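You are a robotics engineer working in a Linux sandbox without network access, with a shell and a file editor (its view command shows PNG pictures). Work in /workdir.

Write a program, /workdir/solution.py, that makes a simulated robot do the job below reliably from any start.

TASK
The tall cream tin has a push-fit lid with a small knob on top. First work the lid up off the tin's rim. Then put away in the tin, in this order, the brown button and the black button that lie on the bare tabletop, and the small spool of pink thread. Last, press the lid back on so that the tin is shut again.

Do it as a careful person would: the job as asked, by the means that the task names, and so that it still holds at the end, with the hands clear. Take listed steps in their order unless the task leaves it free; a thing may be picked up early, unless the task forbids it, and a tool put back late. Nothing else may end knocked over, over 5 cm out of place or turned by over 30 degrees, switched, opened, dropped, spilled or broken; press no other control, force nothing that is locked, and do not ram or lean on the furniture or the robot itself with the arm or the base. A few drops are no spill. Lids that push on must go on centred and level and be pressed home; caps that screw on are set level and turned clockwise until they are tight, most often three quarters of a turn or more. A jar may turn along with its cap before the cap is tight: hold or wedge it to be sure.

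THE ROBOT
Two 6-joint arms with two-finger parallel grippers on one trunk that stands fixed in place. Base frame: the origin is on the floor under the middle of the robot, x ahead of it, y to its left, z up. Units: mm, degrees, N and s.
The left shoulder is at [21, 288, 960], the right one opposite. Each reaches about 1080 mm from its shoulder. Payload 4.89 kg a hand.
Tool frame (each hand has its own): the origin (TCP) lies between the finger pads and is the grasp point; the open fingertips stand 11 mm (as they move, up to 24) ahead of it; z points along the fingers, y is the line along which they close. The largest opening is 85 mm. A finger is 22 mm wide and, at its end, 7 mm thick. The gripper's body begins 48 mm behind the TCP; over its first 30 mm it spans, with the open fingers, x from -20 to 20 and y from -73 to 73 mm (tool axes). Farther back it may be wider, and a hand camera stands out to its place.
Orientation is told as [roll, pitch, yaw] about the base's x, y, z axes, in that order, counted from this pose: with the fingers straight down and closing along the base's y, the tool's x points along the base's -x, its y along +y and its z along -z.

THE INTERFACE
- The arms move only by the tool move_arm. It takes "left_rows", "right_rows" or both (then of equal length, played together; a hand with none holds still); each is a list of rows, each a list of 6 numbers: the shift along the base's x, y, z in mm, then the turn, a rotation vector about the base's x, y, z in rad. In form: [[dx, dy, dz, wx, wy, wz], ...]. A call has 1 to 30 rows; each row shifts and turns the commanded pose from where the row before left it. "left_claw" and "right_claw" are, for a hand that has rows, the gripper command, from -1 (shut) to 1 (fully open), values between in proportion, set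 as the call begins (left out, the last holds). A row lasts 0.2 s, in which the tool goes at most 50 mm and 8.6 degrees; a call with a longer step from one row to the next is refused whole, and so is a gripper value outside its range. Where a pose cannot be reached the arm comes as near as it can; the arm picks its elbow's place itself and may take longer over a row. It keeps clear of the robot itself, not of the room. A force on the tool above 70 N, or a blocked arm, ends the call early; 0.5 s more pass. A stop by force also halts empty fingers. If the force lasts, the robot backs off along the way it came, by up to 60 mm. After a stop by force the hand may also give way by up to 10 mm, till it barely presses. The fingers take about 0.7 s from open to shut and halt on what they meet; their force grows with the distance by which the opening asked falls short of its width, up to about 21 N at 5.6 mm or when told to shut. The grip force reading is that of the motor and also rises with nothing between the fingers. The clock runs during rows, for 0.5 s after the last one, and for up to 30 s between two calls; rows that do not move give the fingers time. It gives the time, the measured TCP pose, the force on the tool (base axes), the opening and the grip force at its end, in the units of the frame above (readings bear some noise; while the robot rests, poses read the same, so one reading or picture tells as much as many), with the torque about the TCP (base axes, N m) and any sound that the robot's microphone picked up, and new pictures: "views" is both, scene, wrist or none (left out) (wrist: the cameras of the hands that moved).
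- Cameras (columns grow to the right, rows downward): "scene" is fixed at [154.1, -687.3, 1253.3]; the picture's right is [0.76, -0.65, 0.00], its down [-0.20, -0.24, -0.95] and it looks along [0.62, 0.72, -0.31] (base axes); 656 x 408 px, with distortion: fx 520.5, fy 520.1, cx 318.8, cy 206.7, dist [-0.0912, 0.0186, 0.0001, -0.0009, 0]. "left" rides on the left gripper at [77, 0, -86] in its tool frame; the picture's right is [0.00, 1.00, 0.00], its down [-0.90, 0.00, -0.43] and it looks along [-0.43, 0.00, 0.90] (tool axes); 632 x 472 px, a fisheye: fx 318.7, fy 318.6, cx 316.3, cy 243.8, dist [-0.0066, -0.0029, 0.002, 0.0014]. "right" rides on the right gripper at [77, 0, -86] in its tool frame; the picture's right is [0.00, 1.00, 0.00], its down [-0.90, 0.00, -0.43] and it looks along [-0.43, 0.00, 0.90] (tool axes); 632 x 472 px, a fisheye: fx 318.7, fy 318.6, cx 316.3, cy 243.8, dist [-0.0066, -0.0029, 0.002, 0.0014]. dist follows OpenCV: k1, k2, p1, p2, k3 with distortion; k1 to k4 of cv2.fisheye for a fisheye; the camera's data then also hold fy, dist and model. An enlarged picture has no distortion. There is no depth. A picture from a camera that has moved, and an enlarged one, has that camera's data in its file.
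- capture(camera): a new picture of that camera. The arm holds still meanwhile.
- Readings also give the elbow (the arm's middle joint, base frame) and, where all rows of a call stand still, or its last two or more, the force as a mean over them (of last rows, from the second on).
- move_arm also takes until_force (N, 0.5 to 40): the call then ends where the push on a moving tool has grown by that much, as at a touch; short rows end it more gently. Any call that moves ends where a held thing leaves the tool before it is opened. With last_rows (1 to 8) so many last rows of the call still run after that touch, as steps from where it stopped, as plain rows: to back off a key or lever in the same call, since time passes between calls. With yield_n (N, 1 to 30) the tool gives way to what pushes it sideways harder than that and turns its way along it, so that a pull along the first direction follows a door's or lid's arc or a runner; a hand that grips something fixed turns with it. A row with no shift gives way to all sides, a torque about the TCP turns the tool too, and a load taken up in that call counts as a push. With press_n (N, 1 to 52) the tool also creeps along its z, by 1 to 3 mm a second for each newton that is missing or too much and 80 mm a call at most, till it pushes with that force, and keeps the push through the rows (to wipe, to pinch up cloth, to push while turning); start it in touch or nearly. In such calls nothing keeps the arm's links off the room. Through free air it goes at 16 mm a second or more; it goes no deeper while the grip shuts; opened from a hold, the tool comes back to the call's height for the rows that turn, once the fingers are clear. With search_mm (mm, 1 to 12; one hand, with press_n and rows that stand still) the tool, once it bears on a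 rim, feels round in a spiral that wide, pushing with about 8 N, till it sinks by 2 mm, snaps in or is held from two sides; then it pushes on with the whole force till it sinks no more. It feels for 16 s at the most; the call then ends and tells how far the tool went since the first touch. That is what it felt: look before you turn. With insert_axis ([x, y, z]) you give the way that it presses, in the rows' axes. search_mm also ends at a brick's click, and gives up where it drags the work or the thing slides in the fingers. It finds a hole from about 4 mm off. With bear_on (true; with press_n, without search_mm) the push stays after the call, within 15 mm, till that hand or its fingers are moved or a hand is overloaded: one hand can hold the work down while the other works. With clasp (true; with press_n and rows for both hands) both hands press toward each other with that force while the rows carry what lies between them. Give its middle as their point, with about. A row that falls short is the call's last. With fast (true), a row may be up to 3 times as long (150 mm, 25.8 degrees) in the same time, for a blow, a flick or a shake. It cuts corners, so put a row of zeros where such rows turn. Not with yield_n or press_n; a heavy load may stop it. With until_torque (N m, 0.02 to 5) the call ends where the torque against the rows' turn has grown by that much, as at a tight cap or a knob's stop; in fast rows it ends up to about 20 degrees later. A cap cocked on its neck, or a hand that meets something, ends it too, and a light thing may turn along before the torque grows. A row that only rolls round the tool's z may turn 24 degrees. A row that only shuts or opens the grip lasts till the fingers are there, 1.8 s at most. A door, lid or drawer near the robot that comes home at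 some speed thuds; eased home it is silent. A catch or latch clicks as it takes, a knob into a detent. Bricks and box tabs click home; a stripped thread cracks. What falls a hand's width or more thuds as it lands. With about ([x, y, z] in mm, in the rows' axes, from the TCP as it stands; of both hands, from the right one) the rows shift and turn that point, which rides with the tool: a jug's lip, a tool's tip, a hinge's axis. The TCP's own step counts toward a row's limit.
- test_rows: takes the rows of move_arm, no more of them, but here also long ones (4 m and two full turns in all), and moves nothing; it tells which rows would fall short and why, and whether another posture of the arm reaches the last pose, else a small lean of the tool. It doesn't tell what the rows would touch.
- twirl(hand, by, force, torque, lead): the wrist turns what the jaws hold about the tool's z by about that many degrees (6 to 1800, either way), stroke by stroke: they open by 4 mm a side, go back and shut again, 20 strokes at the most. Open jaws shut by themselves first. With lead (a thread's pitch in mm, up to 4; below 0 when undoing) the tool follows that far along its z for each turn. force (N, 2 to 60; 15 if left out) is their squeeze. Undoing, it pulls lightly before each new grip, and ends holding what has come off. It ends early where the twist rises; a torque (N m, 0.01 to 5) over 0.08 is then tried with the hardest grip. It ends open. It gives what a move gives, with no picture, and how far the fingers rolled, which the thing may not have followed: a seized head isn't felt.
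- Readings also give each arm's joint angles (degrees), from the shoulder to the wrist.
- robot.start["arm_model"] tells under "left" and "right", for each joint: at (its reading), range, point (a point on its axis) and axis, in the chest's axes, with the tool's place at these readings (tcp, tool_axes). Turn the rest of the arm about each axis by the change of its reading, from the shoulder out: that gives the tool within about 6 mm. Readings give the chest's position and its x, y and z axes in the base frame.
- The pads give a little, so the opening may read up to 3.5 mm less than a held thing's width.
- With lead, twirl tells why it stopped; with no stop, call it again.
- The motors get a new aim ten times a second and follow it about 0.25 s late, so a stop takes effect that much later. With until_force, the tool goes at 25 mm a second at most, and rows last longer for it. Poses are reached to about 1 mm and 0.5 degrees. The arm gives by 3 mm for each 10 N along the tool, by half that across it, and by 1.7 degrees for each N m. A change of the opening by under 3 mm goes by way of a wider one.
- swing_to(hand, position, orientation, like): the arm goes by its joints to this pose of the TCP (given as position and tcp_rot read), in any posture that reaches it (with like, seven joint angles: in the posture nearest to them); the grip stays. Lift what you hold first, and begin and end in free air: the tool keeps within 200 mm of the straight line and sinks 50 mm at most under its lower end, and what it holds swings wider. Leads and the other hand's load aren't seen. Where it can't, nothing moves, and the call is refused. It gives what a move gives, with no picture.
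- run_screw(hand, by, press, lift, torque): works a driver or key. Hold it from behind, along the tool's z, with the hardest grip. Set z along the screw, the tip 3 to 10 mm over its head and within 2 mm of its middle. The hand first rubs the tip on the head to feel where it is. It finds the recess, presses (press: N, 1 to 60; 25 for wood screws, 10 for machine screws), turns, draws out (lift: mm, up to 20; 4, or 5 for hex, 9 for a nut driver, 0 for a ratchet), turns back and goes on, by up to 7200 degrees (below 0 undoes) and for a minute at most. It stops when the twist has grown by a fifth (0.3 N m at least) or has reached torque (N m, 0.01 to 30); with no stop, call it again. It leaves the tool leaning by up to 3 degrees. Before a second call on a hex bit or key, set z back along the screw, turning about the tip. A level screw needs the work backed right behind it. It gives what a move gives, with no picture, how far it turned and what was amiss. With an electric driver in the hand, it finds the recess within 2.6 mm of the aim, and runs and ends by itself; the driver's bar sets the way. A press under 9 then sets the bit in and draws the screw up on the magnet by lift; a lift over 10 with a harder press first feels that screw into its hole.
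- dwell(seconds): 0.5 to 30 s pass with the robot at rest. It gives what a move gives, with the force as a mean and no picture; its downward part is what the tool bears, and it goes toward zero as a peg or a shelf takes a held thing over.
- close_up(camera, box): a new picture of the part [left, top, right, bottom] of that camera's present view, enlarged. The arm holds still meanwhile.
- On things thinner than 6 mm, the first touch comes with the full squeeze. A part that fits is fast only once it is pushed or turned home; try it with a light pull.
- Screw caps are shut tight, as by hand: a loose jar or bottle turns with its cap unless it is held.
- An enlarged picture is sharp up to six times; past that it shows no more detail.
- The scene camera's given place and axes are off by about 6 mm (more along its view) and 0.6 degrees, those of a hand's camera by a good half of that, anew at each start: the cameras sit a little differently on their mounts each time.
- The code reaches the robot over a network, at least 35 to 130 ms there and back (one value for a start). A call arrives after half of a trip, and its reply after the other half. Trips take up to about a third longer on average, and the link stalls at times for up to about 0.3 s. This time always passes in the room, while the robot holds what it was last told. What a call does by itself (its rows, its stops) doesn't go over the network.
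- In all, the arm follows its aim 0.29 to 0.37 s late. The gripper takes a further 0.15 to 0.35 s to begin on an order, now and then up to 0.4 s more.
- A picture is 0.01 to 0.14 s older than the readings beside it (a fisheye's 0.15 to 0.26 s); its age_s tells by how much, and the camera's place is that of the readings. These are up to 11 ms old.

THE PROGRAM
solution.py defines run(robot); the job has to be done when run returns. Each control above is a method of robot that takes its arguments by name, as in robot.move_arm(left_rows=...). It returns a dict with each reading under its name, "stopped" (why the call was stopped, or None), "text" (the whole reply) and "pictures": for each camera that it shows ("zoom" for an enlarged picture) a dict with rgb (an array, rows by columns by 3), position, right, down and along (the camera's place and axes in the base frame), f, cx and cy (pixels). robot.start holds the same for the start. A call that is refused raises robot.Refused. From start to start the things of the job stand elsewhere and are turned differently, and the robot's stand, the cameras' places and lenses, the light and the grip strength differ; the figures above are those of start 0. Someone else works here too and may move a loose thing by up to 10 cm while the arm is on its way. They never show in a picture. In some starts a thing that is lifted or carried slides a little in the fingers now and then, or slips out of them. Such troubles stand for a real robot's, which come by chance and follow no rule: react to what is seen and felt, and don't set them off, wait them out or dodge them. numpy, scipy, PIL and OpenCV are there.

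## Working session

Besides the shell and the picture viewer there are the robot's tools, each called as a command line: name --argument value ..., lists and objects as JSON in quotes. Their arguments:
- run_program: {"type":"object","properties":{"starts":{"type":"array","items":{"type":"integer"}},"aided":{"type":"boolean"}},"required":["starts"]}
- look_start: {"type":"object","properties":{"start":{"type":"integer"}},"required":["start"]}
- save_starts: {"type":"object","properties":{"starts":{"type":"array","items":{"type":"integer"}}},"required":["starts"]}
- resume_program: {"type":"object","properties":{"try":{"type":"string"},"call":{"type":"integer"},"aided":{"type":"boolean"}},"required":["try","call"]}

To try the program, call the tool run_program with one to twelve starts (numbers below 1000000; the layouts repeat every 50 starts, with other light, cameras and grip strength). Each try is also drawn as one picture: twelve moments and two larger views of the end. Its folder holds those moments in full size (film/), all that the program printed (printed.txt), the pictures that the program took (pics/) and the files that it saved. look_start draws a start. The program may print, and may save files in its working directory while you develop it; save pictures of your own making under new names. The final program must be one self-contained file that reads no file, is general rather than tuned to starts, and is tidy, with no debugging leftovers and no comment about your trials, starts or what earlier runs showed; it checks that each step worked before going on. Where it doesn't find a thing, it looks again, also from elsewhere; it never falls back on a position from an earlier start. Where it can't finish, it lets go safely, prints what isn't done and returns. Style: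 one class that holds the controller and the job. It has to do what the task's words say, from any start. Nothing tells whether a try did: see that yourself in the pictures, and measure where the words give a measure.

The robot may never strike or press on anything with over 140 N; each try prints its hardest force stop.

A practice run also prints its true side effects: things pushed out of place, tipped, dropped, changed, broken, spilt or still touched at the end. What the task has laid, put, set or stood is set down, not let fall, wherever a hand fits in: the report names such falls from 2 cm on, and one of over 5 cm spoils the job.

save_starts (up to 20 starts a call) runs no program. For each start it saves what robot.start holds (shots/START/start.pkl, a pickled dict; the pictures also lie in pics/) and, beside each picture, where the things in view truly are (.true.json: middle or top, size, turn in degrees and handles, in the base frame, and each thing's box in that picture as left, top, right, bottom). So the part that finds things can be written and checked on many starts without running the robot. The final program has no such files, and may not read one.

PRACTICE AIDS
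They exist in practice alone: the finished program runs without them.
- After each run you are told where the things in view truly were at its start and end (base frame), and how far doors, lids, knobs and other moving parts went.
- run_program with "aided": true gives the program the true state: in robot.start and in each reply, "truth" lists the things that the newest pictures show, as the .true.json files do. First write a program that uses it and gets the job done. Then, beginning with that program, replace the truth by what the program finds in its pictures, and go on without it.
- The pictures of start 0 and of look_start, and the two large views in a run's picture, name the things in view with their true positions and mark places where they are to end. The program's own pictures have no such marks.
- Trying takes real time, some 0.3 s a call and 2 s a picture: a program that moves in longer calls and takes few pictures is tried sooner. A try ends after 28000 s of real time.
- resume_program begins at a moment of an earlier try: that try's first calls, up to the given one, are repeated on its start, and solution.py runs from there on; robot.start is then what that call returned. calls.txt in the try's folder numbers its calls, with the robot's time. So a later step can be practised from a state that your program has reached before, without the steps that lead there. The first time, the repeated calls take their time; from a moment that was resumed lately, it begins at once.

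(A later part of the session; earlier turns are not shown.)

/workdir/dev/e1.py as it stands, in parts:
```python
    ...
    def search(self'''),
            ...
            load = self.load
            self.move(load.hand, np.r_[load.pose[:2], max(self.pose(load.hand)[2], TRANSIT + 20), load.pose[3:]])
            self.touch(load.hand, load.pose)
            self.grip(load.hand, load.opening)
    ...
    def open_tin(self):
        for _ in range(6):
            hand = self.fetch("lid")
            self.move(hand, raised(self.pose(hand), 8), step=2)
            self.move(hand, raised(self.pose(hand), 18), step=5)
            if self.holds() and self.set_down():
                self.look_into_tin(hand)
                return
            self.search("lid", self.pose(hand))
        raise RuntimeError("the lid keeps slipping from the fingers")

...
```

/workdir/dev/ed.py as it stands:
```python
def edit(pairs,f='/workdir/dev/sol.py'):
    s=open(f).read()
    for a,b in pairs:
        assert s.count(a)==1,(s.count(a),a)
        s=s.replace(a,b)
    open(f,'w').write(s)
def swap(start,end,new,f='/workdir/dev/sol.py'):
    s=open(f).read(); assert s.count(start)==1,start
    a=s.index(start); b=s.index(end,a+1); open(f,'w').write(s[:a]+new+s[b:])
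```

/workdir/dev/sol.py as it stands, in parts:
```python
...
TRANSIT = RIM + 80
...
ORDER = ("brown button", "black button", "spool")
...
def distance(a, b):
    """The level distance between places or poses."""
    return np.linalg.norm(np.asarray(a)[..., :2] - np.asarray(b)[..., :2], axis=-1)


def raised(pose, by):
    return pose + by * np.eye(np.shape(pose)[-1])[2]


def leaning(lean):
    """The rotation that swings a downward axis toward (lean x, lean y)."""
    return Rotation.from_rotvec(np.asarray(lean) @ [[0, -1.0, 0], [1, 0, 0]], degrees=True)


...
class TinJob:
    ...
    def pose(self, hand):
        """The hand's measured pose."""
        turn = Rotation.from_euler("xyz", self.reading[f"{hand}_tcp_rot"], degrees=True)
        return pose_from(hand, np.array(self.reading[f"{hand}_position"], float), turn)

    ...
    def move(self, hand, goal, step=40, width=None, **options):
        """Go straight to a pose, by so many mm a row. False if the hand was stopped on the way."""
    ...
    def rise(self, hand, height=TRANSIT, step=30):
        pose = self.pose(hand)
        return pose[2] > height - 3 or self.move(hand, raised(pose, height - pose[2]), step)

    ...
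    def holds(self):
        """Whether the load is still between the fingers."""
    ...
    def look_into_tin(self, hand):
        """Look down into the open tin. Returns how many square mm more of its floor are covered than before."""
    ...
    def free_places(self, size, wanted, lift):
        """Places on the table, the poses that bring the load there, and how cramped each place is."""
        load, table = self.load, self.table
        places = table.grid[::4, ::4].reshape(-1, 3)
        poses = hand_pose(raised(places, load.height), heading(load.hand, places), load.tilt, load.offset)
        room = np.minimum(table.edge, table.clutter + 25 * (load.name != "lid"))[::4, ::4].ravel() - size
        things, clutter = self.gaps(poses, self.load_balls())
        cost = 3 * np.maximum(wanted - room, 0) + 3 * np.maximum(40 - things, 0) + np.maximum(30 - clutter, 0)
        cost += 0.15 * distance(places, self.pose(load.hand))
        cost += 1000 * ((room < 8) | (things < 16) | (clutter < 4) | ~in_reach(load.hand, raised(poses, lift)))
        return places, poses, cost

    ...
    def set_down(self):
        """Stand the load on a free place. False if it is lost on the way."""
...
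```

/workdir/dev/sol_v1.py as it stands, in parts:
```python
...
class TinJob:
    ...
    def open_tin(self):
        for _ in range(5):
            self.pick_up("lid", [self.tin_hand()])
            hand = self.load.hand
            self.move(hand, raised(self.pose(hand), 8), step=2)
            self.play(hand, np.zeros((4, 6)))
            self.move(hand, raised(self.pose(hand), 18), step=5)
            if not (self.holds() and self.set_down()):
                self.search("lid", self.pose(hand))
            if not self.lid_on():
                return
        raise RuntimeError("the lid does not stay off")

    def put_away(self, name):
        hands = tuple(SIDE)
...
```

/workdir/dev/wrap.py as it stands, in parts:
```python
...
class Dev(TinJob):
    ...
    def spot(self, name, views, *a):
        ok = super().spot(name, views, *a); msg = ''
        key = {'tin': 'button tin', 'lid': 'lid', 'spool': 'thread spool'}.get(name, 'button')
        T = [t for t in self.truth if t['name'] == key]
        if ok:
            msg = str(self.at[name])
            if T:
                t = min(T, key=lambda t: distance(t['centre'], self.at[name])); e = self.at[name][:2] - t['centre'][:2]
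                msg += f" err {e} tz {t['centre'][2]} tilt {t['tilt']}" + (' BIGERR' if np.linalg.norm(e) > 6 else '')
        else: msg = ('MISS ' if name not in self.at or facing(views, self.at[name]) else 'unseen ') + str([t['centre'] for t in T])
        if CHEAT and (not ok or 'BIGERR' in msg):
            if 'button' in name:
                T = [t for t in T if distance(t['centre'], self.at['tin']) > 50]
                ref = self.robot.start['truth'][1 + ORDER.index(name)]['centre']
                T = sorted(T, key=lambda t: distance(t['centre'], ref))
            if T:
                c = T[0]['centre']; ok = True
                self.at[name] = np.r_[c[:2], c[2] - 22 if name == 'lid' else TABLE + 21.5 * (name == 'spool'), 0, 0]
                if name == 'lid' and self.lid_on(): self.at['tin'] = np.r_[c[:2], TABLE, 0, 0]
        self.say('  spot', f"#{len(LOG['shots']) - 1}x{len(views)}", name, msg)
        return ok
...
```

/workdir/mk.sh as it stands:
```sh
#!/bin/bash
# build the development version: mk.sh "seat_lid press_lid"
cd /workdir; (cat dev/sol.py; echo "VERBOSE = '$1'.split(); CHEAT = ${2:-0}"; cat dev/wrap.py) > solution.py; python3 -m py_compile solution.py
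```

```bash
cd /workdir; cut -c1-230 runs/016_start5/trace.txt
```

```text
  0   57.0  search ['lid', '[ 913.8 -279.8  912.7    9.3   -0.1   -0.2]']
  7   66.3     spot #1x2 lid [ 906.1 -203.2  803.   180.     0. ] err [-0.9 -1.2] tz 782.0 tilt 180
  7   66.3  open_tin 
  7   66.3   fetch ['lid']
  7   66.3    pick_up ['lid', 300]
  7   66.3     turn_lid_over 
  7   66.3      search ['lid']
 13   78.1         spot #3x2 lid [ 906.3 -204.   803.   180.     0. ] err [-0.7 -2. ] tz 782.0 tilt 180
 13   78.1      plan_wall_grip -> {'name': 'lid', 'hand': 'right', 'pose': '[ 910.2 -259.1  815.2   10.    30.5    5.4]', 'width': 2.5, 'cost': 31.0}
 14   83.2        . r [-13.3 -60.2 -29.2] [ 892.5 -261.5  975.5   10.1   30.7    5.6] w 29.9 F [-0.9, -0.1, 0.7] T [-0.01, -0.03, 0.0]  
 15   85.1        . r [  -0.1   -0.8 -130.3] [ 892.8 -263.2  842.8    9.8   30.5    5.3] w 29.9 F [0.8, -0.1, 0.3] T [0.0, 0.03, -0.01]  
 16   87.5        . r [ 17.4   4.1 -27.6] [ 910.6 -257.7  817.5   10.3   30.4    5.5] w 29.9 F [0.5, 0.1, -0.1] T [-0.01, -0.03, 0.01]  
 17   89.4        . r [0. 0. 0.] [ 910.6 -257.7  817.4   10.3   30.4    5.5] w 2.0 F [-0.05, -0.06, -0.05] T [-0.01, -0.01, 0.0]  
 17   89.4      hand_lid_over 
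 17   89.4       plan_handover -> {'left': '[ 890.   179.6 1002.5   90.    -0.   -59. ]', 'right': '[ 835.   112.8 1000.7  -90.    -0.    59. ]'}
 18   91.3         . r [  0.    0.  177.6] [ 909.5 -257.4  994.3   10.3   30.3    5.4] w 2.0 F [-0.5, -0.3, -0.3] T [-0.03, 0.01, -0.02]  
 19   95.5         . r [-74.5 370.2   6.4] [ 834.5  112.4 1001.9  -90.1    0.1   59.1] w 1.6 F [0.3, -0.2, -0.3] T [-0.05, 0.06, -0.01]  
 20   96.9         . r [0. 0. 0.] [ 834.5  112.2 1001.8  -90.1    0.1   59.1] w 1.6 F [-0.13, -0.11, -0.83] T [0.0, 0.05, 0.0]  
 21  100.4         . l [ 417.9 -255.9  -99.6] [ 890.5  224.1 1029.1   89.9   -0.4  -58.6] w 56.4 F [0.6, -0.5, -0.5] T [0.03, 0.01, 0.03]  
 22  103.7         . l [ -0.5 -44.5 -26.6] [ 890.   178.3 1002.8   90.1    0.5  -59.2] w 56.4 F [-0.4, 1.9, 0.6] T [-0.03, -0.02, -0.05]  
 23  106.3         . l [0. 0. 0.] [ 890.4  180.  1002.4   90.2    0.5  -59.2] w 20.8 F [0.35, 3.4, 0.44] T [0.04, -0.03, -0.05]  
 24  108.4         . r [0. 0. 0.] [ 835.   112.3 1002.2  -90.2    0.1   59. ] w 24.3 F [-0.44, -1.04, -0.2] T [-0.01, -0.01, -0.02]  
 25  109.8         . r [  0.  -59.5  34.6] [ 835.5   52.8 1037.1  -90.1   -0.1   59. ] w 24.3 F [-0.5, 0.1, 0.0] T [0.0, 0.03, -0.02]  
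 26  113.8         . r [-365.5 -532.8   92.9] [ 468.7 -480.4 1130.9    0.3   -0.1    0.2] w 24.3 F [0.5, 0.0, -0.1] T [0.06, 0.05, 0.01]  
 27  117.9         . l [ -7.    3.7 -27.3] [883.6 181.  975.9 -16.1  29.6  -8.4] w 20.8 F [0.3, 0.4, -0.6] T [-0.02, 0.0, -0.02]  
 27  117.9      set_down 
 27  117.9       plan_set_down -> ['[986.  44. 760.]', '[979.   46.8 814.6 -22.1  28.7 -11.7]']
 28  120.0         . l [  95.4 -134.2    0. ] [980.2  46.9 974.7 -22.1  29.  -11.5] w 20.8 F [0.0, 0.0, -0.7] T [0.02, 0.02, -0.02]  
 29  122.3         . l [  -1.2   -0.1 -138.1] [977.6  47.  838.  -22.4  28.3 -12.2] w 20.8 F [-0.6, 0.3, -0.2] T [-0.01, 0.0, -0.01]  
 30  124.5         . l [  1.4  -0.2 -29.4] [978.5  46.7 814.5 -21.9  28.8 -12. ] w 20.8 F [0.3, 0.7, 0.3] T [-0.07, 0.05, 0.03] stopped in row 8 (left hand): the force  
 31  126.5         . l [0. 0. 0.] [978.5  46.6 814.6 -22.   28.9 -11.5] w 55.8 F [-0.09, 0.15, -0.16] T [0.04, 0.02, -0.02]  
 31  126.5     plan_grasp -> {'name': 'lid', 'hand': 'left', 'pose': '[980.1  46.4 814.7 -22.1  20.4  -8.3]', 'width': 21, 'tilt': 22.0, 'cost': 26.2}
 35  130.8       spot #4x1 tin unseen [[818.0, -25.0, 827.0]]
 35  130.8       spot #4x1 lid [983.9  44.1 760.    0.   -0. ] err [-0.1  0.1] tz 782.0 tilt 0
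 35  130.8     plan_grasp -> {'name': 'lid', 'hand': 'left', 'pose': '[978.   46.5 814.7 -22.1  20.4  -8.3]', 'width': 21, 'tilt': 22.0, 'cost': 26.2}
 39  134.5       spot #5x1 tin unseen [[818.0, -25.0, 827.0]]
 39  134.5       spot #5x1 lid [984.1  44.  760.    0.   -0. ] err [ 0.1 -0. ] tz 782.0 tilt 0
 39  134.5     close_on [{'name': 'lid', 'hand': 'left', 'pose': '[978.   46.5 814.7 -22.1  20.4  -8.3]', 'width': 21, 'tilt': 22.0, 'cost': 26.2}]
 44  143.3   set_down 
 44  143.3    plan_set_down -> ['[ 794. -208.  760.]', '[ 789.2 -203.9  814.7  -40.5   16.7  -14.3]']
 45  145.6      . l [  0.    0.  128.2] [975.6  46.3 969.  -22.4  24.6 -10.2] w 0.0 F [-0.1, 0.5, 0.5] T [-0.01, -0.01, -0.01]  
 46  146.5      . l [0. 0. 0.] [975.5  46.3 968.9 -22.4  24.6 -10.3] w 0.0 F [-0.14, -0.3, 0.27] T [0.04, -0.01, 0.01] stopped in row 2 (left hand): the held t 
 46  146.5   set_down -> False
 46  146.5   search ['lid', '[975.5  46.3 968.9 -22.4  24.6 -10.3]']
 53  155.6      spot #7x2 lid [ 822.9   92.   803.  -149.     0. ] err [-10.1  -1. ] tz 783.0 tilt 149 BIGERR
 53  155.6   fetch ['lid']
 53  155.6    pick_up ['lid', 300]
 53  155.6     turn_lid_over 
 53  155.6      search ['lid']
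 59  168.3         spot #9x2 lid [ 822.5   91.9  803.  -149.     0. ] err [-10.5  -1.1] tz 783.0 tilt 149 BIGERR
 59  168.3      plan_wall_grip -> {'name': 'lid', 'hand': 'left', 'pose': '[ 812.8  147.   811.5 -171.4    0.4   -5.1]', 'width': 2.5, 'cost': 9.7}
 60  177.4        . l [-10.9  57.5 -30.4] [ 812.7  148.6  976.2 -171.6    0.4   -5.1] w 30.3 F [0.2, 0.2, -0.1] T [0.01, 0.0, 0.0]  
 61  179.3        . l [  -0.1    1.6 -129.9] [ 812.6  152.1  846.1 -171.5    0.5   -5.1] w 30.3 F [-0.1, 0.0, -0.1] T [0.0, -0.01, 0.0]  
 62  181.8        . l [  0.2  -5.1 -34.6] [ 812.5  145.3  811.3 -171.5    0.5   -5.1] w 30.3 F [0.2, 0.0, 0.2] T [0.0, 0.02, 0.02]  
 63  183.8        . l [0. 0. 0.] [ 812.6  145.3  811.2 -171.4    0.4   -5.1] w 2.1 F [-0.14, 0.1, 0.04] T [0.03, 0.01, 0.04]  
 63  183.8      hand_lid_over 
 63  183.8       plan_handover -> {'left': '[ 885.   227.2 1000.7   90.    -0.   -59. ]', 'right': '[ 830.   160.4 1002.5  -90.    -0.    59. ]'}
 64  185.9         . l [  0.    0.  183.8] [ 813.5  147.1  996.4 -171.4    0.4   -5. ] w 2.3 F [-0.5, 0.3, -0.5] T [0.02, 0.08, 0.0]  
 66  194.0         . l [71.5 80.1  4.3] [884.1 227.  999.5  89.9  -0.1 -59.1] w 2.3 F [-0.4, -0.2, -0.1] T [0.0, -0.02, 0.04]  
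 67  199.1         . r [ 361.6  597.9 -102.5] [ 831.7  118.5 1028.9  -89.9    0.2   58.9] w 56.1 F [0.2, 0.0, -0.1] T [-0.04, 0.03, 0.0]  
 68  203.3         . r [ -1.7  41.9 -26.4] [ 828.7  158.9 1002.   -90.1   -0.2   59.3] w 56.1 F [-0.1, -0.9, 0.1] T [-0.01, -0.02, -0.03]  
 69  205.3         . r [0. 0. 0.] [ 828.7  158.9 1002.1  -90.1   -0.1   59.3] w 20.7 F [0.32, 0.05, 0.16] T [0.0, -0.03, 0.04]  
 70  207.2         . l [0. 0. 0.] [884.2 227.2 999.   90.   -0.4 -59. ] w 23.8 F [-0.03, -0.07, -0.22] T [0.02, 0.04, 0.0]  
 71  208.8         . l [ 0.8 60.  37.8] [ 884.8  288.6 1036.9   89.9    0.1  -59. ] w 23.8 F [0.9, -0.3, 0.5] T [0.0, -0.01, 0.0]  
 72  212.4         . l [-414.8  191.4   93.1] [ 468.6  479.8 1130.6   -0.1    0.2   -0.3] w 23.8 F [-0.9, -0.2, 0.1] T [0.01, -0.03, 0.02]  
 73  216.9         . r [ -4.7  -3.4 -26.7] [825.  154.7 975.2  37.2  24.9  18.7] w 20.7 F [-0.5, -0.2, 0.2] T [-0.02, 0.01, 0.01]  
 73  216.9      set_down 
 73  216.9       plan_set_down -> ['[ 926. -268.  760.]', '[ 918.6 -269.3  814.6   10.    30.5    5.4]']
 74  220.7         . r [  93.6 -424.     0. ] [ 919.9 -268.7  975.9    9.7   30.3    5.6] w 20.4 F [-0.2, 0.1, 0.2] T [-0.02, 0.01, 0.0]  
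 75  222.6         . r [  -1.3   -0.6 -139.3] [ 916.7 -268.8  836.5    9.9   30.8    5.1] w 20.4 F [-0.4, 0.1, -0.1] T [0.0, -0.02, 0.01]  
 76  224.5         . r [  1.9  -0.5 -27.9] [ 917.8 -270.1  817.2    9.9   30.7    5.1] w 20.4 F [0.2, -0.4, -0.5] T [-0.03, 0.0, 0.02] stopped in row 7 (right hand): the force 
 77  226.6         . r [0. 0. 0.] [ 917.8 -270.1  817.2    9.9   30.7    5.1] w 56.0 F [0.02, -0.07, 0.04] T [0.0, 0.01, 0.02]  
 77  226.6     plan_grasp -> {'name': 'lid', 'hand': 'right', 'pose': '[ 926.  -268.   812.4   10.     0.     0. ]', 'width': 21, 'tilt': 0.0, 'cost': 4.2}
 81  230.9       spot #10x1 lid [ 927.8 -269.1  760.     0.    -0. ] err [-1.2 -1.1] tz 782.0 tilt 0
 81  230.9     plan_grasp -> {'name': 'lid', 'hand': 'right', 'pose': '[ 927.8 -269.1  812.4    9.9    0.     0. ]', 'width': 21, 'tilt': 0.0, 'cost': 4.2}
 85  234.5       spot #11x1 lid [ 928.4 -268.3  760.     0.    -0. ] err [-0.6 -0.3] tz 782.0 tilt 0
 85  234.5     close_on [{'name': 'lid', 'hand': 'right', 'pose': '[ 927.8 -269.1  812.4    9.9    0.     0. ]', 'width': 21, 'tilt': 0.0, 'cost': 4.2}]
 90  242.9   set_down 
 90  242.9    plan_set_down -> ['[ 914. -280.  760.]', '[ 914.  -280.   812.4    9.3    0.     0. ]']
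 91  244.1      . r [-14.1 -12.8   2.3] [ 913.9 -280.   840.6    9.3   -0.2    0.1] w 20.3 F [-0.7, -0.4, 0.5] T [-0.01, -0.01, -0.01]  
 92  244.9      . r [ 0.1  0.  -6.2] [ 913.9 -280.3  836.     9.3    0.3   -0.1] w 20.3 F [-0.1, 0.0, -0.9] T [0.0, -0.03, 0.01]  
 93  247.1      . r [  0.1   0.3 -29.6] [ 915.8 -280.8  812.4    9.3    0.3    0. ] w 20.3 F [0.7, 0.0, 0.1] T [-0.05, -0.01, -0.01] stopped in row 8 (right hand): the force 
 94  249.2      . r [0. 0. 0.] [ 915.8 -280.8  812.4    9.3   -0.2    0.1] w 47.9 F [-0.02, 0.01, 0.02] T [0.02, -0.04, -0.01]  
 94  249.2   look_into_tin ['right']
 98  254.9      spot #12x1 tin [818.2 -24.4 760.   -0.   -0. ] err [0.2 0.6] tz 827.0 tilt 0
 98  254.9   look_into_tin -> 0
end
```

View /workdir/runs/016_start5/film.png

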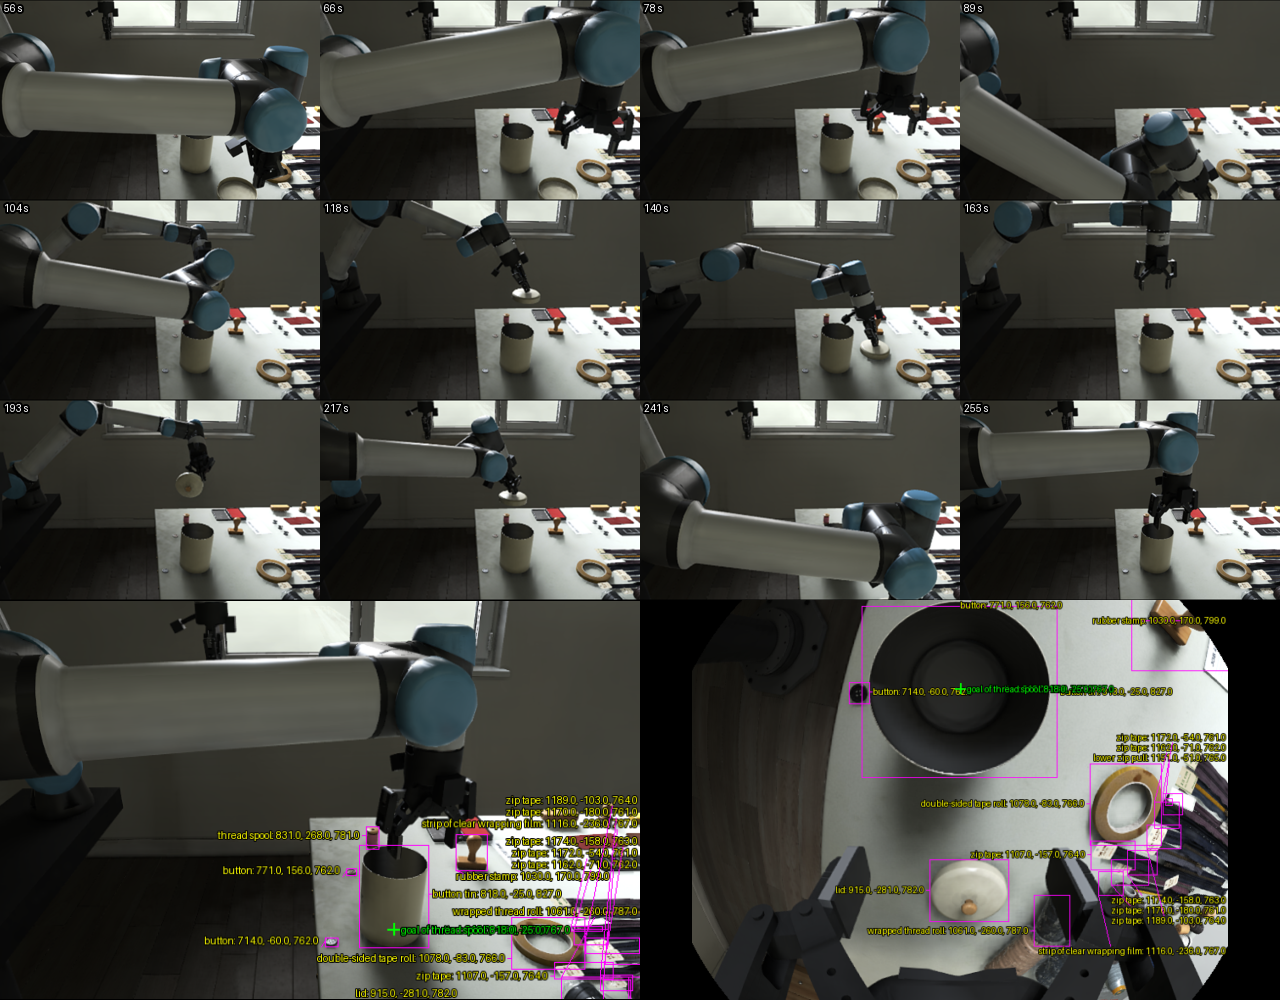

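```bash
cd /workdir; cat > dev/e2.py <<'E'
from ed import *
edit([('''        cost += 0.15 * distance(places, self.pose(load.hand))
''','''        way = np.linspace(self.pose(load.hand)[:3], places, 20)
        cost += 0.15 * distance(way[0], places) + 80 * (distance(way, self.at["tin"]).min(0) < size + 70)
'''),
('''            if self.holds() and self.set_down():
                self.look_into_tin(hand)
                return
            self.search("lid", self.pose(hand))
        raise RuntimeError("the lid keeps''','''            if not (self.holds() and self.set_down()):
                self.search("lid", self.pose(hand))
                if any(distance(self.at["lid"], self.at[name]) < 110 for name in ("tin", *ORDER)):
                    continue
            self.look_into_tin(hand)
            return
        raise RuntimeError("the lid keeps'''),
('''            self.move(load.hand, np.r_[load.pose[:2], max(self.pose(load.hand)[2], TRANSIT + 20), load.pose[3:]])
''','''            self.rise(load.hand, TRANSIT + 20)
            self.move(load.hand, raised(load.pose, TRANSIT + 20 - load.pose[2]))
'''),
])
edit([("e = self.at[name][:2] - t['centre'][:2]","e = (self.at[name][:3] + (name == 'lid') * leaning(self.at[name][3:]).apply([0, 0, 22]))[:2] - t['centre'][:2]")],'/workdir/dev/wrap.py')
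E
(cd dev; python3 e2.py); ./mk.sh "seat_lid press_lid lower_into_tin close_on turn_lid_over hand_lid_over" 0
```

```text
(no output)
```

run_program --starts '[16,17,18,19,20,21,22,23,24,25,26,27]' --aided true

```text
start 16: the program ran to its end; ended at 305 s after 195 calls; force stops 0; side effects: none; picture: runs/017_start16/film.png
truly, at the start (base frame, mm): button tin middle [920.0, -171.0, 827.0], turned 119.0 degrees; button middle [950.0, 242.0, 762.0], turned -33.0 degrees; button middle [759.0, -23.0, 762.0], turned 62.0 degrees; thread spool middle [964.0, 125.0, 781.0], turned -74.0 degrees
truly, at the end (base frame, mm): button tin middle [919.0, -171.0, 827.0], turned 119.0 degrees; thread spool middle [904.0, -156.0, 778.0], turned -79.0 degrees
truly, parts that move: presser lever turns from 0 (shut) to 70 (open) degrees: -0 at the start, -0 to -0 on the way, -0 at the end; thread tension nut turns from -150 (shut) to 150 (open) degrees: 0 at the start, 0 to 0 on the way, 0 at the end; zip tape turns from 0 (shut) to 100 (open) degrees: 0.3 at the start, 0.3 to 0.3 on the way, 0.3 at the end; zip tape turns from 0 (shut) to 100 (open) degrees: 0 at the start, 0 to 0 on the way, 0 at the end; zip tape turns from 0 (shut) to 100 (open) degrees: 0.1 at the start, 0.1 to 0.1 on the way, 0.1 at the end; zip tape turns from 0 (shut) to 100 (open) degrees: -0.1 at the start, -0.1 to -0.1 on the way, -0.1 at the end; zip tape turns from 0 (shut) to 100 (open) degrees: -0 at the start, -0 to -0 on the way, -0 at the end; bobbin cover slides from 0 (shut) to 68 (open) mm: 0 at the start, 0 to 0 on the way, 0 at the end
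slips 0 searches 0 seats 1 BIGERR 0 MISS 4 t 304.9 Done: both buttons and the spool are in the tin, and its lid is pressed home.

start 17: the program ran to its end; ended at 256 s after 163 calls; force stops 0; side effects: none; picture: runs/017_start17/film.png
truly, at the start (base frame, mm): button tin middle [929.0, 50.0, 827.0], turned 32.0 degrees; button middle [753.0, 23.0, 762.0], turned -54.0 degrees; button middle [839.0, 140.0, 762.0], turned 175.0 degrees; thread spool middle [939.0, 198.0, 781.0], turned -9.0 degrees
truly, at the end (base frame, mm): button tin middle [929.0, 48.0, 827.0], turned 32.0 degrees
truly, parts that move: presser lever turns from 0 (shut) to 70 (open) degrees: -0 at the start, -0 to -0 on the way, -0 at the end; thread tension nut turns from -150 (shut) to 150 (open) degrees: 0 at the start, 0 to 0 on the way, 0 at the end; zip tape turns from 0 (shut) to 100 (open) degrees: 0.3 at the start, 0.3 to 0.3 on the way, 0.3 at the end; zip tape turns from 0 (shut) to 100 (open) degrees: 0.3 at the start, 0.3 to 0.3 on the way, 0.3 at the end; zip tape turns from 0 (shut) to 100 (open) degrees: 0.2 at the start, 0.2 to 0.2 on the way, 0.2 at the end; zip tape turns from 0 (shut) to 100 (open) degrees: -0 at the start, -0 to -0 on the way, -0 at the end; zip tape turns from 0 (shut) to 100 (open) degrees: 0 at the start, 0 to 0 on the way, 0 at the end; zip tape turns from 0 (shut) to 100 (open) degrees: 0 at the start, 0 to 0 on the way, 0 at the end
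slips 1 searches 1 seats 1 BIGERR 0 MISS 1 t 255.6 Done: both buttons and the spool are in the tin, and its lid is pressed home.

start 18: the program ran to its end; ended at 237 s after 156 calls; force stops 0; side effects: none; picture: runs/017_start18/film.png
truly, at the start (base frame, mm): button tin middle [830.0, -332.0, 827.0], turned -27.0 degrees; button middle [762.0, 53.0, 762.0], turned 10.0 degrees; button middle [735.0, 138.0, 762.0], turned -36.0 degrees; thread spool middle [790.0, 6.0, 781.0], turned -48.0 degrees; lid middle [830.0, -332.0, 903.0], turned -27.0 degrees
truly, at the end (base frame, mm): button tin middle [830.0, -332.0, 827.0], turned -27.0 degrees; button middle [832.0, -326.0, 766.0], turned 38.0 degrees; button middle [818.0, -361.0, 766.0], turned 29.0 degrees; thread spool middle [833.0, -331.0, 789.0], turned -78.0 degrees
truly, parts that move: presser lever turns from 0 (shut) to 70 (open) degrees: -0 at the start, -0 to -0 on the way, -0 at the end; zip tape turns from 0 (shut) to 100 (open) degrees: 0.3 at the start, 0.3 to 0.3 on the way, 0.3 at the end; thread tension nut turns from -150 (shut) to 150 (open) degrees: 0 at the start, 0 to 0 on the way, 0 at the end; bobbin cover slides from 0 (shut) to 68 (open) mm: 0 at the start, 0 to 0 on the way, 0 at the end; needle bar slides from 0 (shut) to 23 (open) mm: 0 at the start, 0 to 0 on the way, 0 at the end; presser bar slides from 0 (shut) to 12 (open) mm: -0 at the start, -0 to -0 on the way, -0 at the end; sprung presser shoe slides from 0 (shut) to 6 (open) mm: -0 at the start, -0 to -0 on the way, -0 at the end; roller foot turns from 0 (shut) to 360 (open) degrees: 0 at the start, 0 to 0 on the way, 0 at the end
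slips 0 searches 0 seats 1 BIGERR 0 MISS 1 t 237.1 Done: both buttons and the spool are in the tin, and its lid is pressed home.

start 19: the program ran to its end; ended at 288 s after 193 calls; force stops 0; side effects: none; picture: runs/017_start19/film.png
truly, at the start (base frame, mm): button tin middle [770.0, -296.0, 827.0], turned -17.0 degrees; button middle [760.0, 237.0, 762.0], turned -1.0 degrees; button middle [727.0, -125.0, 762.0], turned 151.0 degrees; thread spool middle [822.0, 198.0, 781.0], turned 163.0 degrees; lid middle [770.0, -296.0, 903.0], turned -17.0 degrees
truly, at the end (base frame, mm): button tin middle [770.0, -296.0, 827.0], turned -17.0 degrees; thread spool middle [745.0, -315.0, 785.0], turned 136.0 degrees; lid middle [770.0, -296.0, 903.0], turned -18.0 degrees
truly, parts that move: presser lever turns from 0 (shut) to 70 (open) degrees: -0 at the start, -0 to -0 on the way, -0 at the end; thread tension nut turns from -150 (shut) to 150 (open) degrees: 0 at the start, 0 to 0 on the way, 0 at the end; bobbin cover slides from 0 (shut) to 68 (open) mm: 0 at the start, 0 to 0 on the way, 0 at the end; zip tape turns from 0 (shut) to 100 (open) degrees: 0.3 at the start, -0 to 0.3 on the way, 0.3 at the end; zip tape turns from 0 (shut) to 100 (open) degrees: 0.3 at the start, 0.3 to 0.3 on the way, 0.3 at the end; zip tape turns from 0 (shut) to 100 (open) degrees: 0 at the start, 0 to 0 on the way, 0 at the end; zip tape turns from 0 (shut) to 100 (open) degrees: 0.1 at the start, 0.1 to 0.1 on the way, 0.1 at the end; zip tape turns from 0 (shut) to 100 (open) degrees: 0.2 at the start, 0.2 to 0.2 on the way, 0.2 at the end
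slips 0 searches 0 seats 1 BIGERR 0 MISS 2 t 287.8 Done: both buttons and the spool are in the tin, and its lid is pressed home.

start 20: the program ran to its end; ended at 232 s after 160 calls; force stops 0; side effects: none; picture: runs/017_start20/film.png
truly, at the start (base frame, mm): button tin middle [731.0, -220.0, 827.0], turned -76.0 degrees; button middle [888.0, -130.0, 762.0], turned -11.0 degrees; button middle [691.0, 234.0, 762.0], turned 30.0 degrees; thread spool middle [856.0, 142.0, 781.0], turned 67.0 degrees; lid middle [731.0, -220.0, 903.0], turned -76.0 degrees
truly, at the end (base frame, mm): button tin middle [732.0, -220.0, 827.0], turned -76.0 degrees; button middle [725.0, -209.0, 766.0], turned 6.0 degrees; button middle [766.0, -206.0, 766.0], turned -144.0 degrees; thread spool middle [742.0, -229.0, 778.0], turned -65.0 degrees; lid middle [732.0, -220.0, 903.0], turned -77.0 degrees
truly, parts that move: zip tape turns from 0 (shut) to 100 (open) degrees: 0.3 at the start, 0.3 to 0.3 on the way, 0.3 at the end; zip tape turns from 0 (shut) to 100 (open) degrees: 0.2 at the start, 0.2 to 0.2 on the way, 0.2 at the end; bobbin cover slides from 0 (shut) to 68 (open) mm: 0 at the start, 0 to 0 on the way, 0 at the end; needle bar slides from 0 (shut) to 23 (open) mm: 0 at the start, 0 to 0 on the way, 0 at the end; presser bar slides from 0 (shut) to 12 (open) mm: -0 at the start, -0 to -0 on the way, -0 at the end; presser lever turns from 0 (shut) to 70 (open) degrees: -0 at the start, -0 to -0 on the way, -0 at the end; thread tension nut turns from -150 (shut) to 150 (open) degrees: 0 at the start, 0 to 0 on the way, 0 at the end; zip tape turns from 0 (shut) to 100 (open) degrees: 0.3 at the start, 0.3 to 0.3 on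 the way, 0.3 at the end
slips 0 searches 0 seats 1 BIGERR 0 MISS 1 t 231.8 Done: both buttons and the spool are in the tin, and its lid is pressed home.

start 21: the program ran to its end; ended at 291 s after 189 calls; force stops 0; side effects: none; picture: runs/017_start21/film.png
truly, at the start (base frame, mm): button tin middle [906.0, -68.0, 827.0], turned 169.0 degrees; button middle [746.0, 46.0, 762.0], turned -169.0 degrees; button middle [785.0, -27.0, 762.0], turned -134.0 degrees; thread spool middle [878.0, 112.0, 781.0], turned 28.0 degrees
truly, at the end (base frame, mm): button tin middle [932.0, -52.0, 827.0], turned 155.0 degrees; thread spool middle [916.0, -61.0, 780.0], turned -94.0 degrees
truly, parts that move: presser lever turns from 0 (shut) to 70 (open) degrees: -0 at the start, -0 to -0 on the way, -0 at the end; thread tension nut turns from -150 (shut) to 150 (open) degrees: 0 at the start, 0 to 0 on the way, 0 at the end; zip tape turns from 0 (shut) to 100 (open) degrees: 0.3 at the start, 0.3 to 0.3 on the way, 0.3 at the end; zip tape turns from 0 (shut) to 100 (open) degrees: 0.3 at the start, 0.3 to 0.3 on the way, 0.3 at the end; zip tape turns from 0 (shut) to 100 (open) degrees: 0.2 at the start, 0.2 to 0.2 on the way, 0.2 at the end; zip tape turns from 0 (shut) to 100 (open) degrees: 0.1 at the start, 0.1 to 0.1 on the way, 0.1 at the end; zip tape turns from 0 (shut) to 100 (open) degrees: 0 at the start, 0 to 0 on the way, 0 at the end; zip tape turns from 0 (shut) to 100 (open) degrees: -0.1 at the start, -0.1 to -0.1 on the way, -0.1 at the end
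slips 0 searches 0 seats 1 BIGERR 1 MISS 3 t 291.0 Done: both buttons and the spool are in the tin, and its lid is pressed home.

start 22: the program ran to its end; ended at 385 s after 267 calls; force stops 0; side effects: none; picture: runs/017_start22/film.png
truly, at the start (base frame, mm): button tin middle [909.0, -177.0, 827.0], turned -85.0 degrees; button middle [738.0, 71.0, 762.0], turned -145.0 degrees; button middle [703.0, 298.0, 762.0], turned -146.0 degrees; thread spool middle [864.0, 359.0, 781.0], turned 30.0 degrees
truly, at the end (base frame, mm): button tin middle [910.0, -177.0, 827.0], turned -85.0 degrees; thread spool middle [891.0, -179.0, 778.0], turned -149.0 degrees
truly, parts that move: presser lever turns from 0 (shut) to 70 (open) degrees: -0 at the start, -0 to -0 on the way, -0 at the end; thread tension nut turns from -150 (shut) to 150 (open) degrees: 0 at the start, 0 to 0 on the way, 0 at the end; bobbin cover slides from 0 (shut) to 68 (open) mm: 0 at the start, 0 to 0 on the way, 0 at the end; zip tape turns from 0 (shut) to 100 (open) degrees: 0.3 at the start, -0 to 0.3 on the way, 0.3 at the end; zip tape turns from 0 (shut) to 100 (open) degrees: 0.3 at the start, 0.3 to 0.3 on the way, 0.3 at the end; zip tape turns from 0 (shut) to 100 (open) degrees: 0 at the start, 0 to 0 on the way, 0 at the end; zip tape turns from 0 (shut) to 100 (open) degrees: 0.1 at the start, 0.1 to 0.1 on the way, 0.1 at the end; zip tape turns from 0 (shut) to 100 (open) degrees: -0.1 at the start, -0.1 to -0.1 on the way, -0.1 at the end
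slips 0 searches 0 seats 2 BIGERR 0 MISS 2 t 384.8 Done: both buttons and the spool are in the tin, and its lid is pressed home.

start 23: the program ran to its end; ended at 245 s after 159 calls; force stops 0; side effects: none; picture: runs/017_start23/film.png
truly, at the start (base frame, mm): button tin middle [836.0, -129.0, 827.0], turned 75.0 degrees; button middle [673.0, 20.0, 762.0], turned -160.0 degrees; button middle [668.0, -15.0, 762.0], turned 45.0 degrees; thread spool middle [866.0, 266.0, 781.0], turned -90.0 degrees; lid middle [836.0, -129.0, 903.0], turned 75.0 degrees
truly, at the end (base frame, mm): button tin middle [835.0, -128.0, 827.0], turned 75.0 degrees; button middle [813.0, -156.0, 766.0], turned 5.0 degrees; button middle [805.0, -133.0, 766.0], turned -102.0 degrees; thread spool middle [852.0, -131.0, 778.0], turned -133.0 degrees
truly, parts that move: lower zip pull turns from 0 (shut) to 165 (open) degrees: -0 at the start, -0 to -0 on the way, -0 at the end; zip tape turns from 0 (shut) to 100 (open) degrees: 0.3 at the start, 0.3 to 0.3 on the way, 0.3 at the end; lower zip slider slides from 0 (shut) to 413 (open) mm: 0 at the start, 0 to 0 on the way, 0 at the end; zip tape turns from 0 (shut) to 100 (open) degrees: 0.2 at the start, 0.2 to 0.2 on the way, 0.2 at the end; bobbin cover slides from 0 (shut) to 68 (open) mm: 0 at the start, 0 to 0 on the way, 0 at the end; needle bar slides from 0 (shut) to 23 (open) mm: 0 at the start, 0 to 0 on the way, 0 at the end; presser bar slides from 0 (shut) to 12 (open) mm: -0 at the start, -0 to -0 on the way, -0 at the end; sprung presser shoe slides from 0 (shut) to 6 (open) mm: -0 at the start, -0 to -0 on the way, -0 at the end
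slips 0 searches 0 seats 1 BIGERR 0 MISS 3 t 245.4 Done: both buttons and the spool are in the tin, and its lid is pressed home.

start 24: the program ran to its end; ended at 235 s after 161 calls; force stops 0; side effects: none; picture: runs/017_start24/film.png
truly, at the start (base frame, mm): button tin middle [802.0, -319.0, 827.0], turned 15.0 degrees; button middle [792.0, 46.0, 762.0], turned 125.0 degrees; button middle [872.0, -58.0, 762.0], turned -160.0 degrees; thread spool middle [785.0, 107.0, 781.0], turned -119.0 degrees; lid middle [802.0, -319.0, 903.0], turned 15.0 degrees
truly, at the end (base frame, mm): button tin middle [802.0, -319.0, 827.0], turned 16.0 degrees; button middle [791.0, -305.0, 766.0], turned 83.0 degrees; button middle [784.0, -284.0, 766.0], turned -139.0 degrees; thread spool middle [797.0, -339.0, 778.0], turned -152.0 degrees; lid middle [802.0, -319.0, 903.0], turned 15.0 degrees
truly, parts that move: presser lever turns from 0 (shut) to 70 (open) degrees: -0 at the start, -0 to -0 on the way, -0 at the end; thread tension nut turns from -150 (shut) to 150 (open) degrees: 0 at the start, 0 to 0 on the way, 0 at the end; bobbin cover slides from 0 (shut) to 68 (open) mm: 0 at the start, 0 to 0 on the way, 0 at the end; zip tape turns from 0 (shut) to 100 (open) degrees: 0.3 at the start, 0.3 to 0.3 on the way, 0.3 at the end; zip tape turns from 0 (shut) to 100 (open) degrees: 0.3 at the start, 0.3 to 0.3 on the way, 0.3 at the end; zip tape turns from 0 (shut) to 100 (open) degrees: 0 at the start, 0 to 0 on the way, 0 at the end; zip tape turns from 0 (shut) to 100 (open) degrees: 0.1 at the start, 0.1 to 0.1 on the way, 0.1 at the end; zip tape turns from 0 (shut) to 100 (open) degrees: 0.2 at the start, 0.2 to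 0.2 on the way, 0.2 at the end
slips 0 searches 0 seats 1 BIGERR 0 MISS 1 t 234.6 Done: both buttons and the spool are in the tin, and its lid is pressed home.

start 25: the program ran to its end; ended at 295 s after 203 calls; force stops 0; side effects: none; picture: runs/017_start25/film.png
truly, at the start (base frame, mm): button tin middle [765.0, -230.0, 827.0], turned -51.0 degrees; button middle [706.0, 102.0, 762.0], turned 72.0 degrees; button middle [722.0, -50.0, 762.0], turned -32.0 degrees; thread spool middle [854.0, 51.0, 781.0], turned -50.0 degrees; lid middle [765.0, -230.0, 903.0], turned -51.0 degrees
truly, at the end (base frame, mm): button tin middle [765.0, -229.0, 827.0], turned -51.0 degrees; button middle [739.0, -242.0, 766.0], turned 68.0 degrees; button middle [794.0, -252.0, 766.0], turned -45.0 degrees; thread spool middle [768.0, -212.0, 778.0], turned -126.0 degrees
truly, parts that move: presser lever turns from 0 (shut) to 70 (open) degrees: -0 at the start, -0 to -0 on the way, -0 at the end; zip tape turns from 0 (shut) to 100 (open) degrees: 0.3 at the start, 0.3 to 0.3 on the way, 0.3 at the end; bobbin cover slides from 0 (shut) to 68 (open) mm: 0 at the start, 0 to 0 on the way, 0 at the end; thread tension nut turns from -150 (shut) to 150 (open) degrees: 0 at the start, 0 to 0 on the way, 0 at the end; needle bar slides from 0 (shut) to 23 (open) mm: 0 at the start, 0 to 0 on the way, 0 at the end; presser bar slides from 0 (shut) to 12 (open) mm: -0 at the start, -0 to -0 on the way, -0 at the end; sprung presser shoe slides from 0 (shut) to 6 (open) mm: -0 at the start, -0 to -0 on the way, -0 at the end; roller foot turns from 0 (shut) to 360 (open) degrees: 0 at the start, 0 to 0 on the way, 0 at the end
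slips 1 searches 1 seats 1 BIGERR 1 MISS 4 t 295.4 Done: both buttons and the spool are in the tin, and its lid is pressed home.

start 26: the program ran to its end; ended at 225 s after 157 calls; force stops 0; side effects: none; picture: runs/017_start26/film.png
truly, at the start (base frame, mm): button tin middle [795.0, -242.0, 827.0], turned 74.0 degrees; button middle [735.0, 146.0, 762.0], turned 20.0 degrees; button middle [662.0, 142.0, 762.0], turned -62.0 degrees; thread spool middle [693.0, 79.0, 781.0], turned 171.0 degrees; lid middle [795.0, -242.0, 903.0], turned 74.0 degrees
truly, at the end (base frame, mm): button tin middle [795.0, -242.0, 827.0], turned 74.0 degrees; button middle [792.0, -241.0, 766.0], turned -37.0 degrees; button middle [807.0, -273.0, 766.0], turned 153.0 degrees; thread spool middle [807.0, -255.0, 789.0], turned 147.0 degrees
truly, parts that move: bobbin cover slides from 0 (shut) to 68 (open) mm: 0 at the start, 0 to 0 on the way, 0 at the end; presser lever turns from 0 (shut) to 70 (open) degrees: -0 at the start, -0 to -0 on the way, -0 at the end; zip tape turns from 0 (shut) to 100 (open) degrees: 0.3 at the start, 0.3 to 0.3 on the way, 0.3 at the end; zip tape turns from 0 (shut) to 100 (open) degrees: 0.3 at the start, 0.3 to 0.3 on the way, 0.3 at the end; zip tape turns from 0 (shut) to 100 (open) degrees: 0 at the start, 0 to 0 on the way, 0 at the end; zip tape turns from 0 (shut) to 100 (open) degrees: 0.1 at the start, 0.1 to 0.1 on the way, 0.1 at the end; zip tape turns from 0 (shut) to 100 (open) degrees: 0.2 at the start, 0.2 to 0.2 on the way, 0.2 at the end; zip tape turns from 0 (shut) to 100 (open) degrees: -0.1 at the start, -0.1 to -0.1 on the way, -0.1 at the end
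slips 0 searches 0 seats 1 BIGERR 0 MISS 1 t 224.6 Done: both buttons and the spool are in the tin, and its lid is pressed home.

start 27: the program ran to its end; ended at 240 s after 172 calls; force stops 0; side effects: none; picture: runs/017_start27/film.png
truly, at the start (base frame, mm): button tin middle [870.0, -219.0, 827.0], turned 123.0 degrees; button middle [658.0, 70.0, 762.0], turned -159.0 degrees; button middle [701.0, -65.0, 762.0], turned 43.0 degrees; thread spool middle [794.0, 74.0, 781.0], turned -124.0 degrees; lid middle [870.0, -219.0, 903.0], turned 123.0 degrees
truly, at the end (base frame, mm): button tin middle [869.0, -217.0, 827.0], turned 123.0 degrees; button middle [873.0, -185.0, 766.0], turned 158.0 degrees; button middle [884.0, -244.0, 766.0], turned -99.0 degrees; thread spool middle [871.0, -215.0, 785.0], turned -132.0 degrees
truly, parts that move: presser lever turns from 0 (shut) to 70 (open) degrees: -0 at the start, -0 to -0 on the way, -0 at the end; zip tape turns from 0 (shut) to 100 (open) degrees: 0.3 at the start, 0.3 to 0.3 on the way, 0.3 at the end; zip tape turns from 0 (shut) to 100 (open) degrees: 0.3 at the start, 0.3 to 0.3 on the way, 0.3 at the end; zip tape turns from 0 (shut) to 100 (open) degrees: 0.2 at the start, 0.2 to 0.2 on the way, 0.2 at the end; zip tape turns from 0 (shut) to 100 (open) degrees: 0.1 at the start, 0.1 to 0.1 on the way, 0.1 at the end; zip tape turns from 0 (shut) to 100 (open) degrees: -0.1 at the start, -0.1 to -0.1 on the way, -0.1 at the end; zip tape turns from 0 (shut) to 100 (open) degrees: 0 at the start, 0 to 0 on the way, 0 at the end; zip tape turns from 0 (shut) to 100 (open) degrees: -0 at the start, -0 to -0 on the way, -0 at the end
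slips 0 searches 0 seats 1 BIGERR 0 MISS 4 t 239.8 Done: both buttons and the spool are in the tin, and its lid is pressed home.
```

```bash
cd /workdir; grep -H "BIGERR\|MISS\|-> False\| search\|the held" runs/017*/trace.txt | grep -v "tin MISS" | cut -c10-230; echo; grep -h "lid fit" runs/017*/trace.txt | cut -c1-200; grep -h "look_into_tin ->" runs/017*/trace.txt | awk '{printf "%s ", $NF} NR%4==0 {printf "| "}'; echo; grep -n "spot.* tin \|seat_lid\|put_away\|shut_tin" runs/017_start21/trace.txt | cut -c1-160
```

```text
start17/trace.txt: 42   67.8      . l [0. 0. 0.] [ 790.  -156.1  969.8  -38.1   12.    -9.7] w 0.1 F [0.11, -0.1, 0.14] T [0.02, 0.04, 0.01] stopped in row 2 (left hand): the held t 
start17/trace.txt: 42   67.8   set_down -> False
start17/trace.txt: 42   67.8   search ['lid', '[ 790.  -156.1  969.8  -38.1   12.    -9.7]']
start21/trace.txt: 78  120.2       spot #15x1 tin [ 941.7 -142.8  760.    -0.    -0. ] err [ 36.7 -75.8] tz 827.0 tilt 0 BIGERR
start22/trace.txt:204  304.5   seat_lid -> False
start25/trace.txt: 62   86.1     close_on -> False
start25/trace.txt: 79  107.9      . l [0. 0. 0.] [830.6 -51.6 940.6 -31.3   4.   -2.6] w 0.1 F [-0.29, 0.08, 0.03] T [0.02, 0.0, 0.01] stopped in row 3 (left hand): the held t 
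start25/trace.txt: 83  113.1   search ['brown button', '[830.6 -51.6 940.6 -31.3   4.   -2.6]']
start25/trace.txt:127  179.3       spot #23x1 spool [859.4  54.1 781.5   0.   -0. ] err [5.4 3.1] tz 781.0 tilt 0 BIGERR
start27/trace.txt: 82  116.2     spot #16x2 brown button MISS [[871.0, -214.0, 775.0], [701.0, -65.0, 762.0]]
start27/trace.txt:117  163.3       spot #22x1 spool MISS [[858.0, 58.0, 781.0]]

      lid fit [-1.1  0.5  1.4 -1.   0.8] 0.85 at [ 933.7 -280.4  913.7] [([934.0, -281.0, 935.0], 0)]
      lid fit [-0.3  0.4 -0.3 -1.1  0.6] 0.88 at [866.6 -46.2 913.3] [([867.0, -46.0, 934.0], 0)]
      lid fit [ 0.1 -0.2  1.5 -1.7 -0.6] 0.96 at [ 823.6 -444.8  914.7] [([823.0, -445.0, 936.0], 0)]
      lid fit [ 0.   0.4  0.4 -2.7 -0. ] 0.94 at [ 770.2 -408.8  913. ] [([771.0, -409.0, 934.0], 1)]
      lid fit [ 0.8  3.  -1.9 -1.1  3.3] 0.8 at [ 746.  -328.4  909.7] [([746.0, -330.0, 930.0], 4)]
      lid fit [ 1.2  0.7  1.1 -1.3 -0.3] 0.86 at [ 958.6 -160.8  914.4] [([959.0, -161.0, 935.0], 1)]
      lid fit [-0.3  0.6  2.  -0.6  0.4] 0.94 at [ 920.8 -285.5  914.9] [([921.0, -286.0, 935.0], 1)]
      lid fit [-0.1  0.5  1.  -1.4 -0.1] 0.89 at [ 921.3 -286.6  912.3] [([922.0, -287.0, 932.0], 0)]
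      lid fit [ 0.5  0.3  0.8 -0.8 -0.5] 0.82 at [ 855.9 -239.3  915.2] [([856.0, -240.0, 936.0], 1)]
      lid fit [ 0.9  0.2  1.5 -2.4 -0.8] 0.94 at [ 798.2 -429.1  913.4] [([799.0, -429.0, 934.0], 0)]
      lid fit [-0.9  0.3  0.1 -1.9  0.3] 0.9 at [ 775.9 -334.7  913.2] [([776.0, -335.0, 935.0], 1)]
      lid fit [-0.1  0.1  0.2 -1.1 -0.4] 0.73 at [ 800.4 -353.5  914.2] [([800.0, -354.0, 935.0], 1)]
      lid fit [ 0.9  0.4  0.6 -0.7 -0.5] 0.8 at [ 879.1 -329.2  914. ] [([879.0, -330.0, 935.0], 1)]
0 368 409 1230 | 0 326 393 1126 | 0 359 500 467 | 0 368 374 817 | 0 375 364 1607 | 0 371 352 1238 | 0 373 158 1344 | 0 370 419 1444 | 0 369 194 1425 | 0 0 367 321 | 1005 0 353 420 | 662 0 0 757 | 777 
27: 47   71.4      spot #10x1 tin [905.4 -65.9 760.    0.   -0. ] err [0.4 1.1] tz 827.0 tilt 0
29: 47   71.4  put_away ['brown button']
33: 51   77.4       spot #11x1 tin [905.2 -68.6 760.   -0.   -0. ] err [ 0.2 -1.6] tz 827.0 tilt 0
38: 55   81.8       spot #12x1 tin unseen [[905.0, -67.0, 827.0]]
55: 65   97.5      spot #13x1 tin [905.  -67.3 760.   -0.    0. ] err [-0.  -0.3] tz 827.0 tilt 0
63: 74  114.3      spot #14x1 tin [905.3 -66.2 760.    0.   -0. ] err [0.3 0.8] tz 827.0 tilt 0
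65: 74  114.3  put_away ['black button']
69: 78  120.2       spot #15x1 tin [ 941.7 -142.8  760.    -0.    -0. ] err [ 36.7 -75.8] tz 827.0 tilt 0 BIGERR
73: 82  124.5       spot #16x1 tin unseen [[905.0, -67.0, 827.0]]
77: 86  128.8       spot #17x1 tin MISS [[905.0, -67.0, 827.0]]
80: 90  133.2       spot #18x1 tin unseen [[905.0, -67.0, 827.0]]
95:100  147.8      spot #19x1 tin [930.9 -52.1 760.   -0.    0. ] err [-1.1  1.9] tz 827.0 tilt 0
99:103  150.6      spot #20x1 tin [930.9 -53.4 760.   -0.    0. ] err [-1.1  0.6] tz 827.0 tilt 0
107:112  167.2      spot #21x1 tin [931.3 -52.5 760.   -0.    0. ] err [-0.7  1.5] tz 827.0 tilt 0
109:112  167.2  put_away ['spool']
113:117  177.0       spot #22x1 tin MISS [[932.0, -54.0, 827.0]]
116:121  181.2       spot #23x1 tin unseen [[932.0, -54.0, 827.0]]
126:134  206.4       spot #24x1 tin [931.4 -55.1 760.   -0.   -0. ] err [-0.6 -1.1] tz 827.0 tilt 0
129:138  210.6       spot #25x1 tin MISS [[932.0, -54.0, 827.0]]
144:148  226.4      spot #26x1 tin [930.5 -53.4 760.   -0.    0. ] err [-1.5  0.6] tz 827.0 tilt 0
152:157  243.9      spot #27x1 tin [931.4 -52.6 760.    0.    0. ] err [-0.6  1.4] tz 827.0 tilt 0
154:157  243.9  shut_tin 
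166:169  260.0   seat_lid 
171:173  265.2      spot #30x1 tin [930.  -52.2 760.   -0.    0. ] err [-2.   1.8] tz 827.0 tilt 0
```

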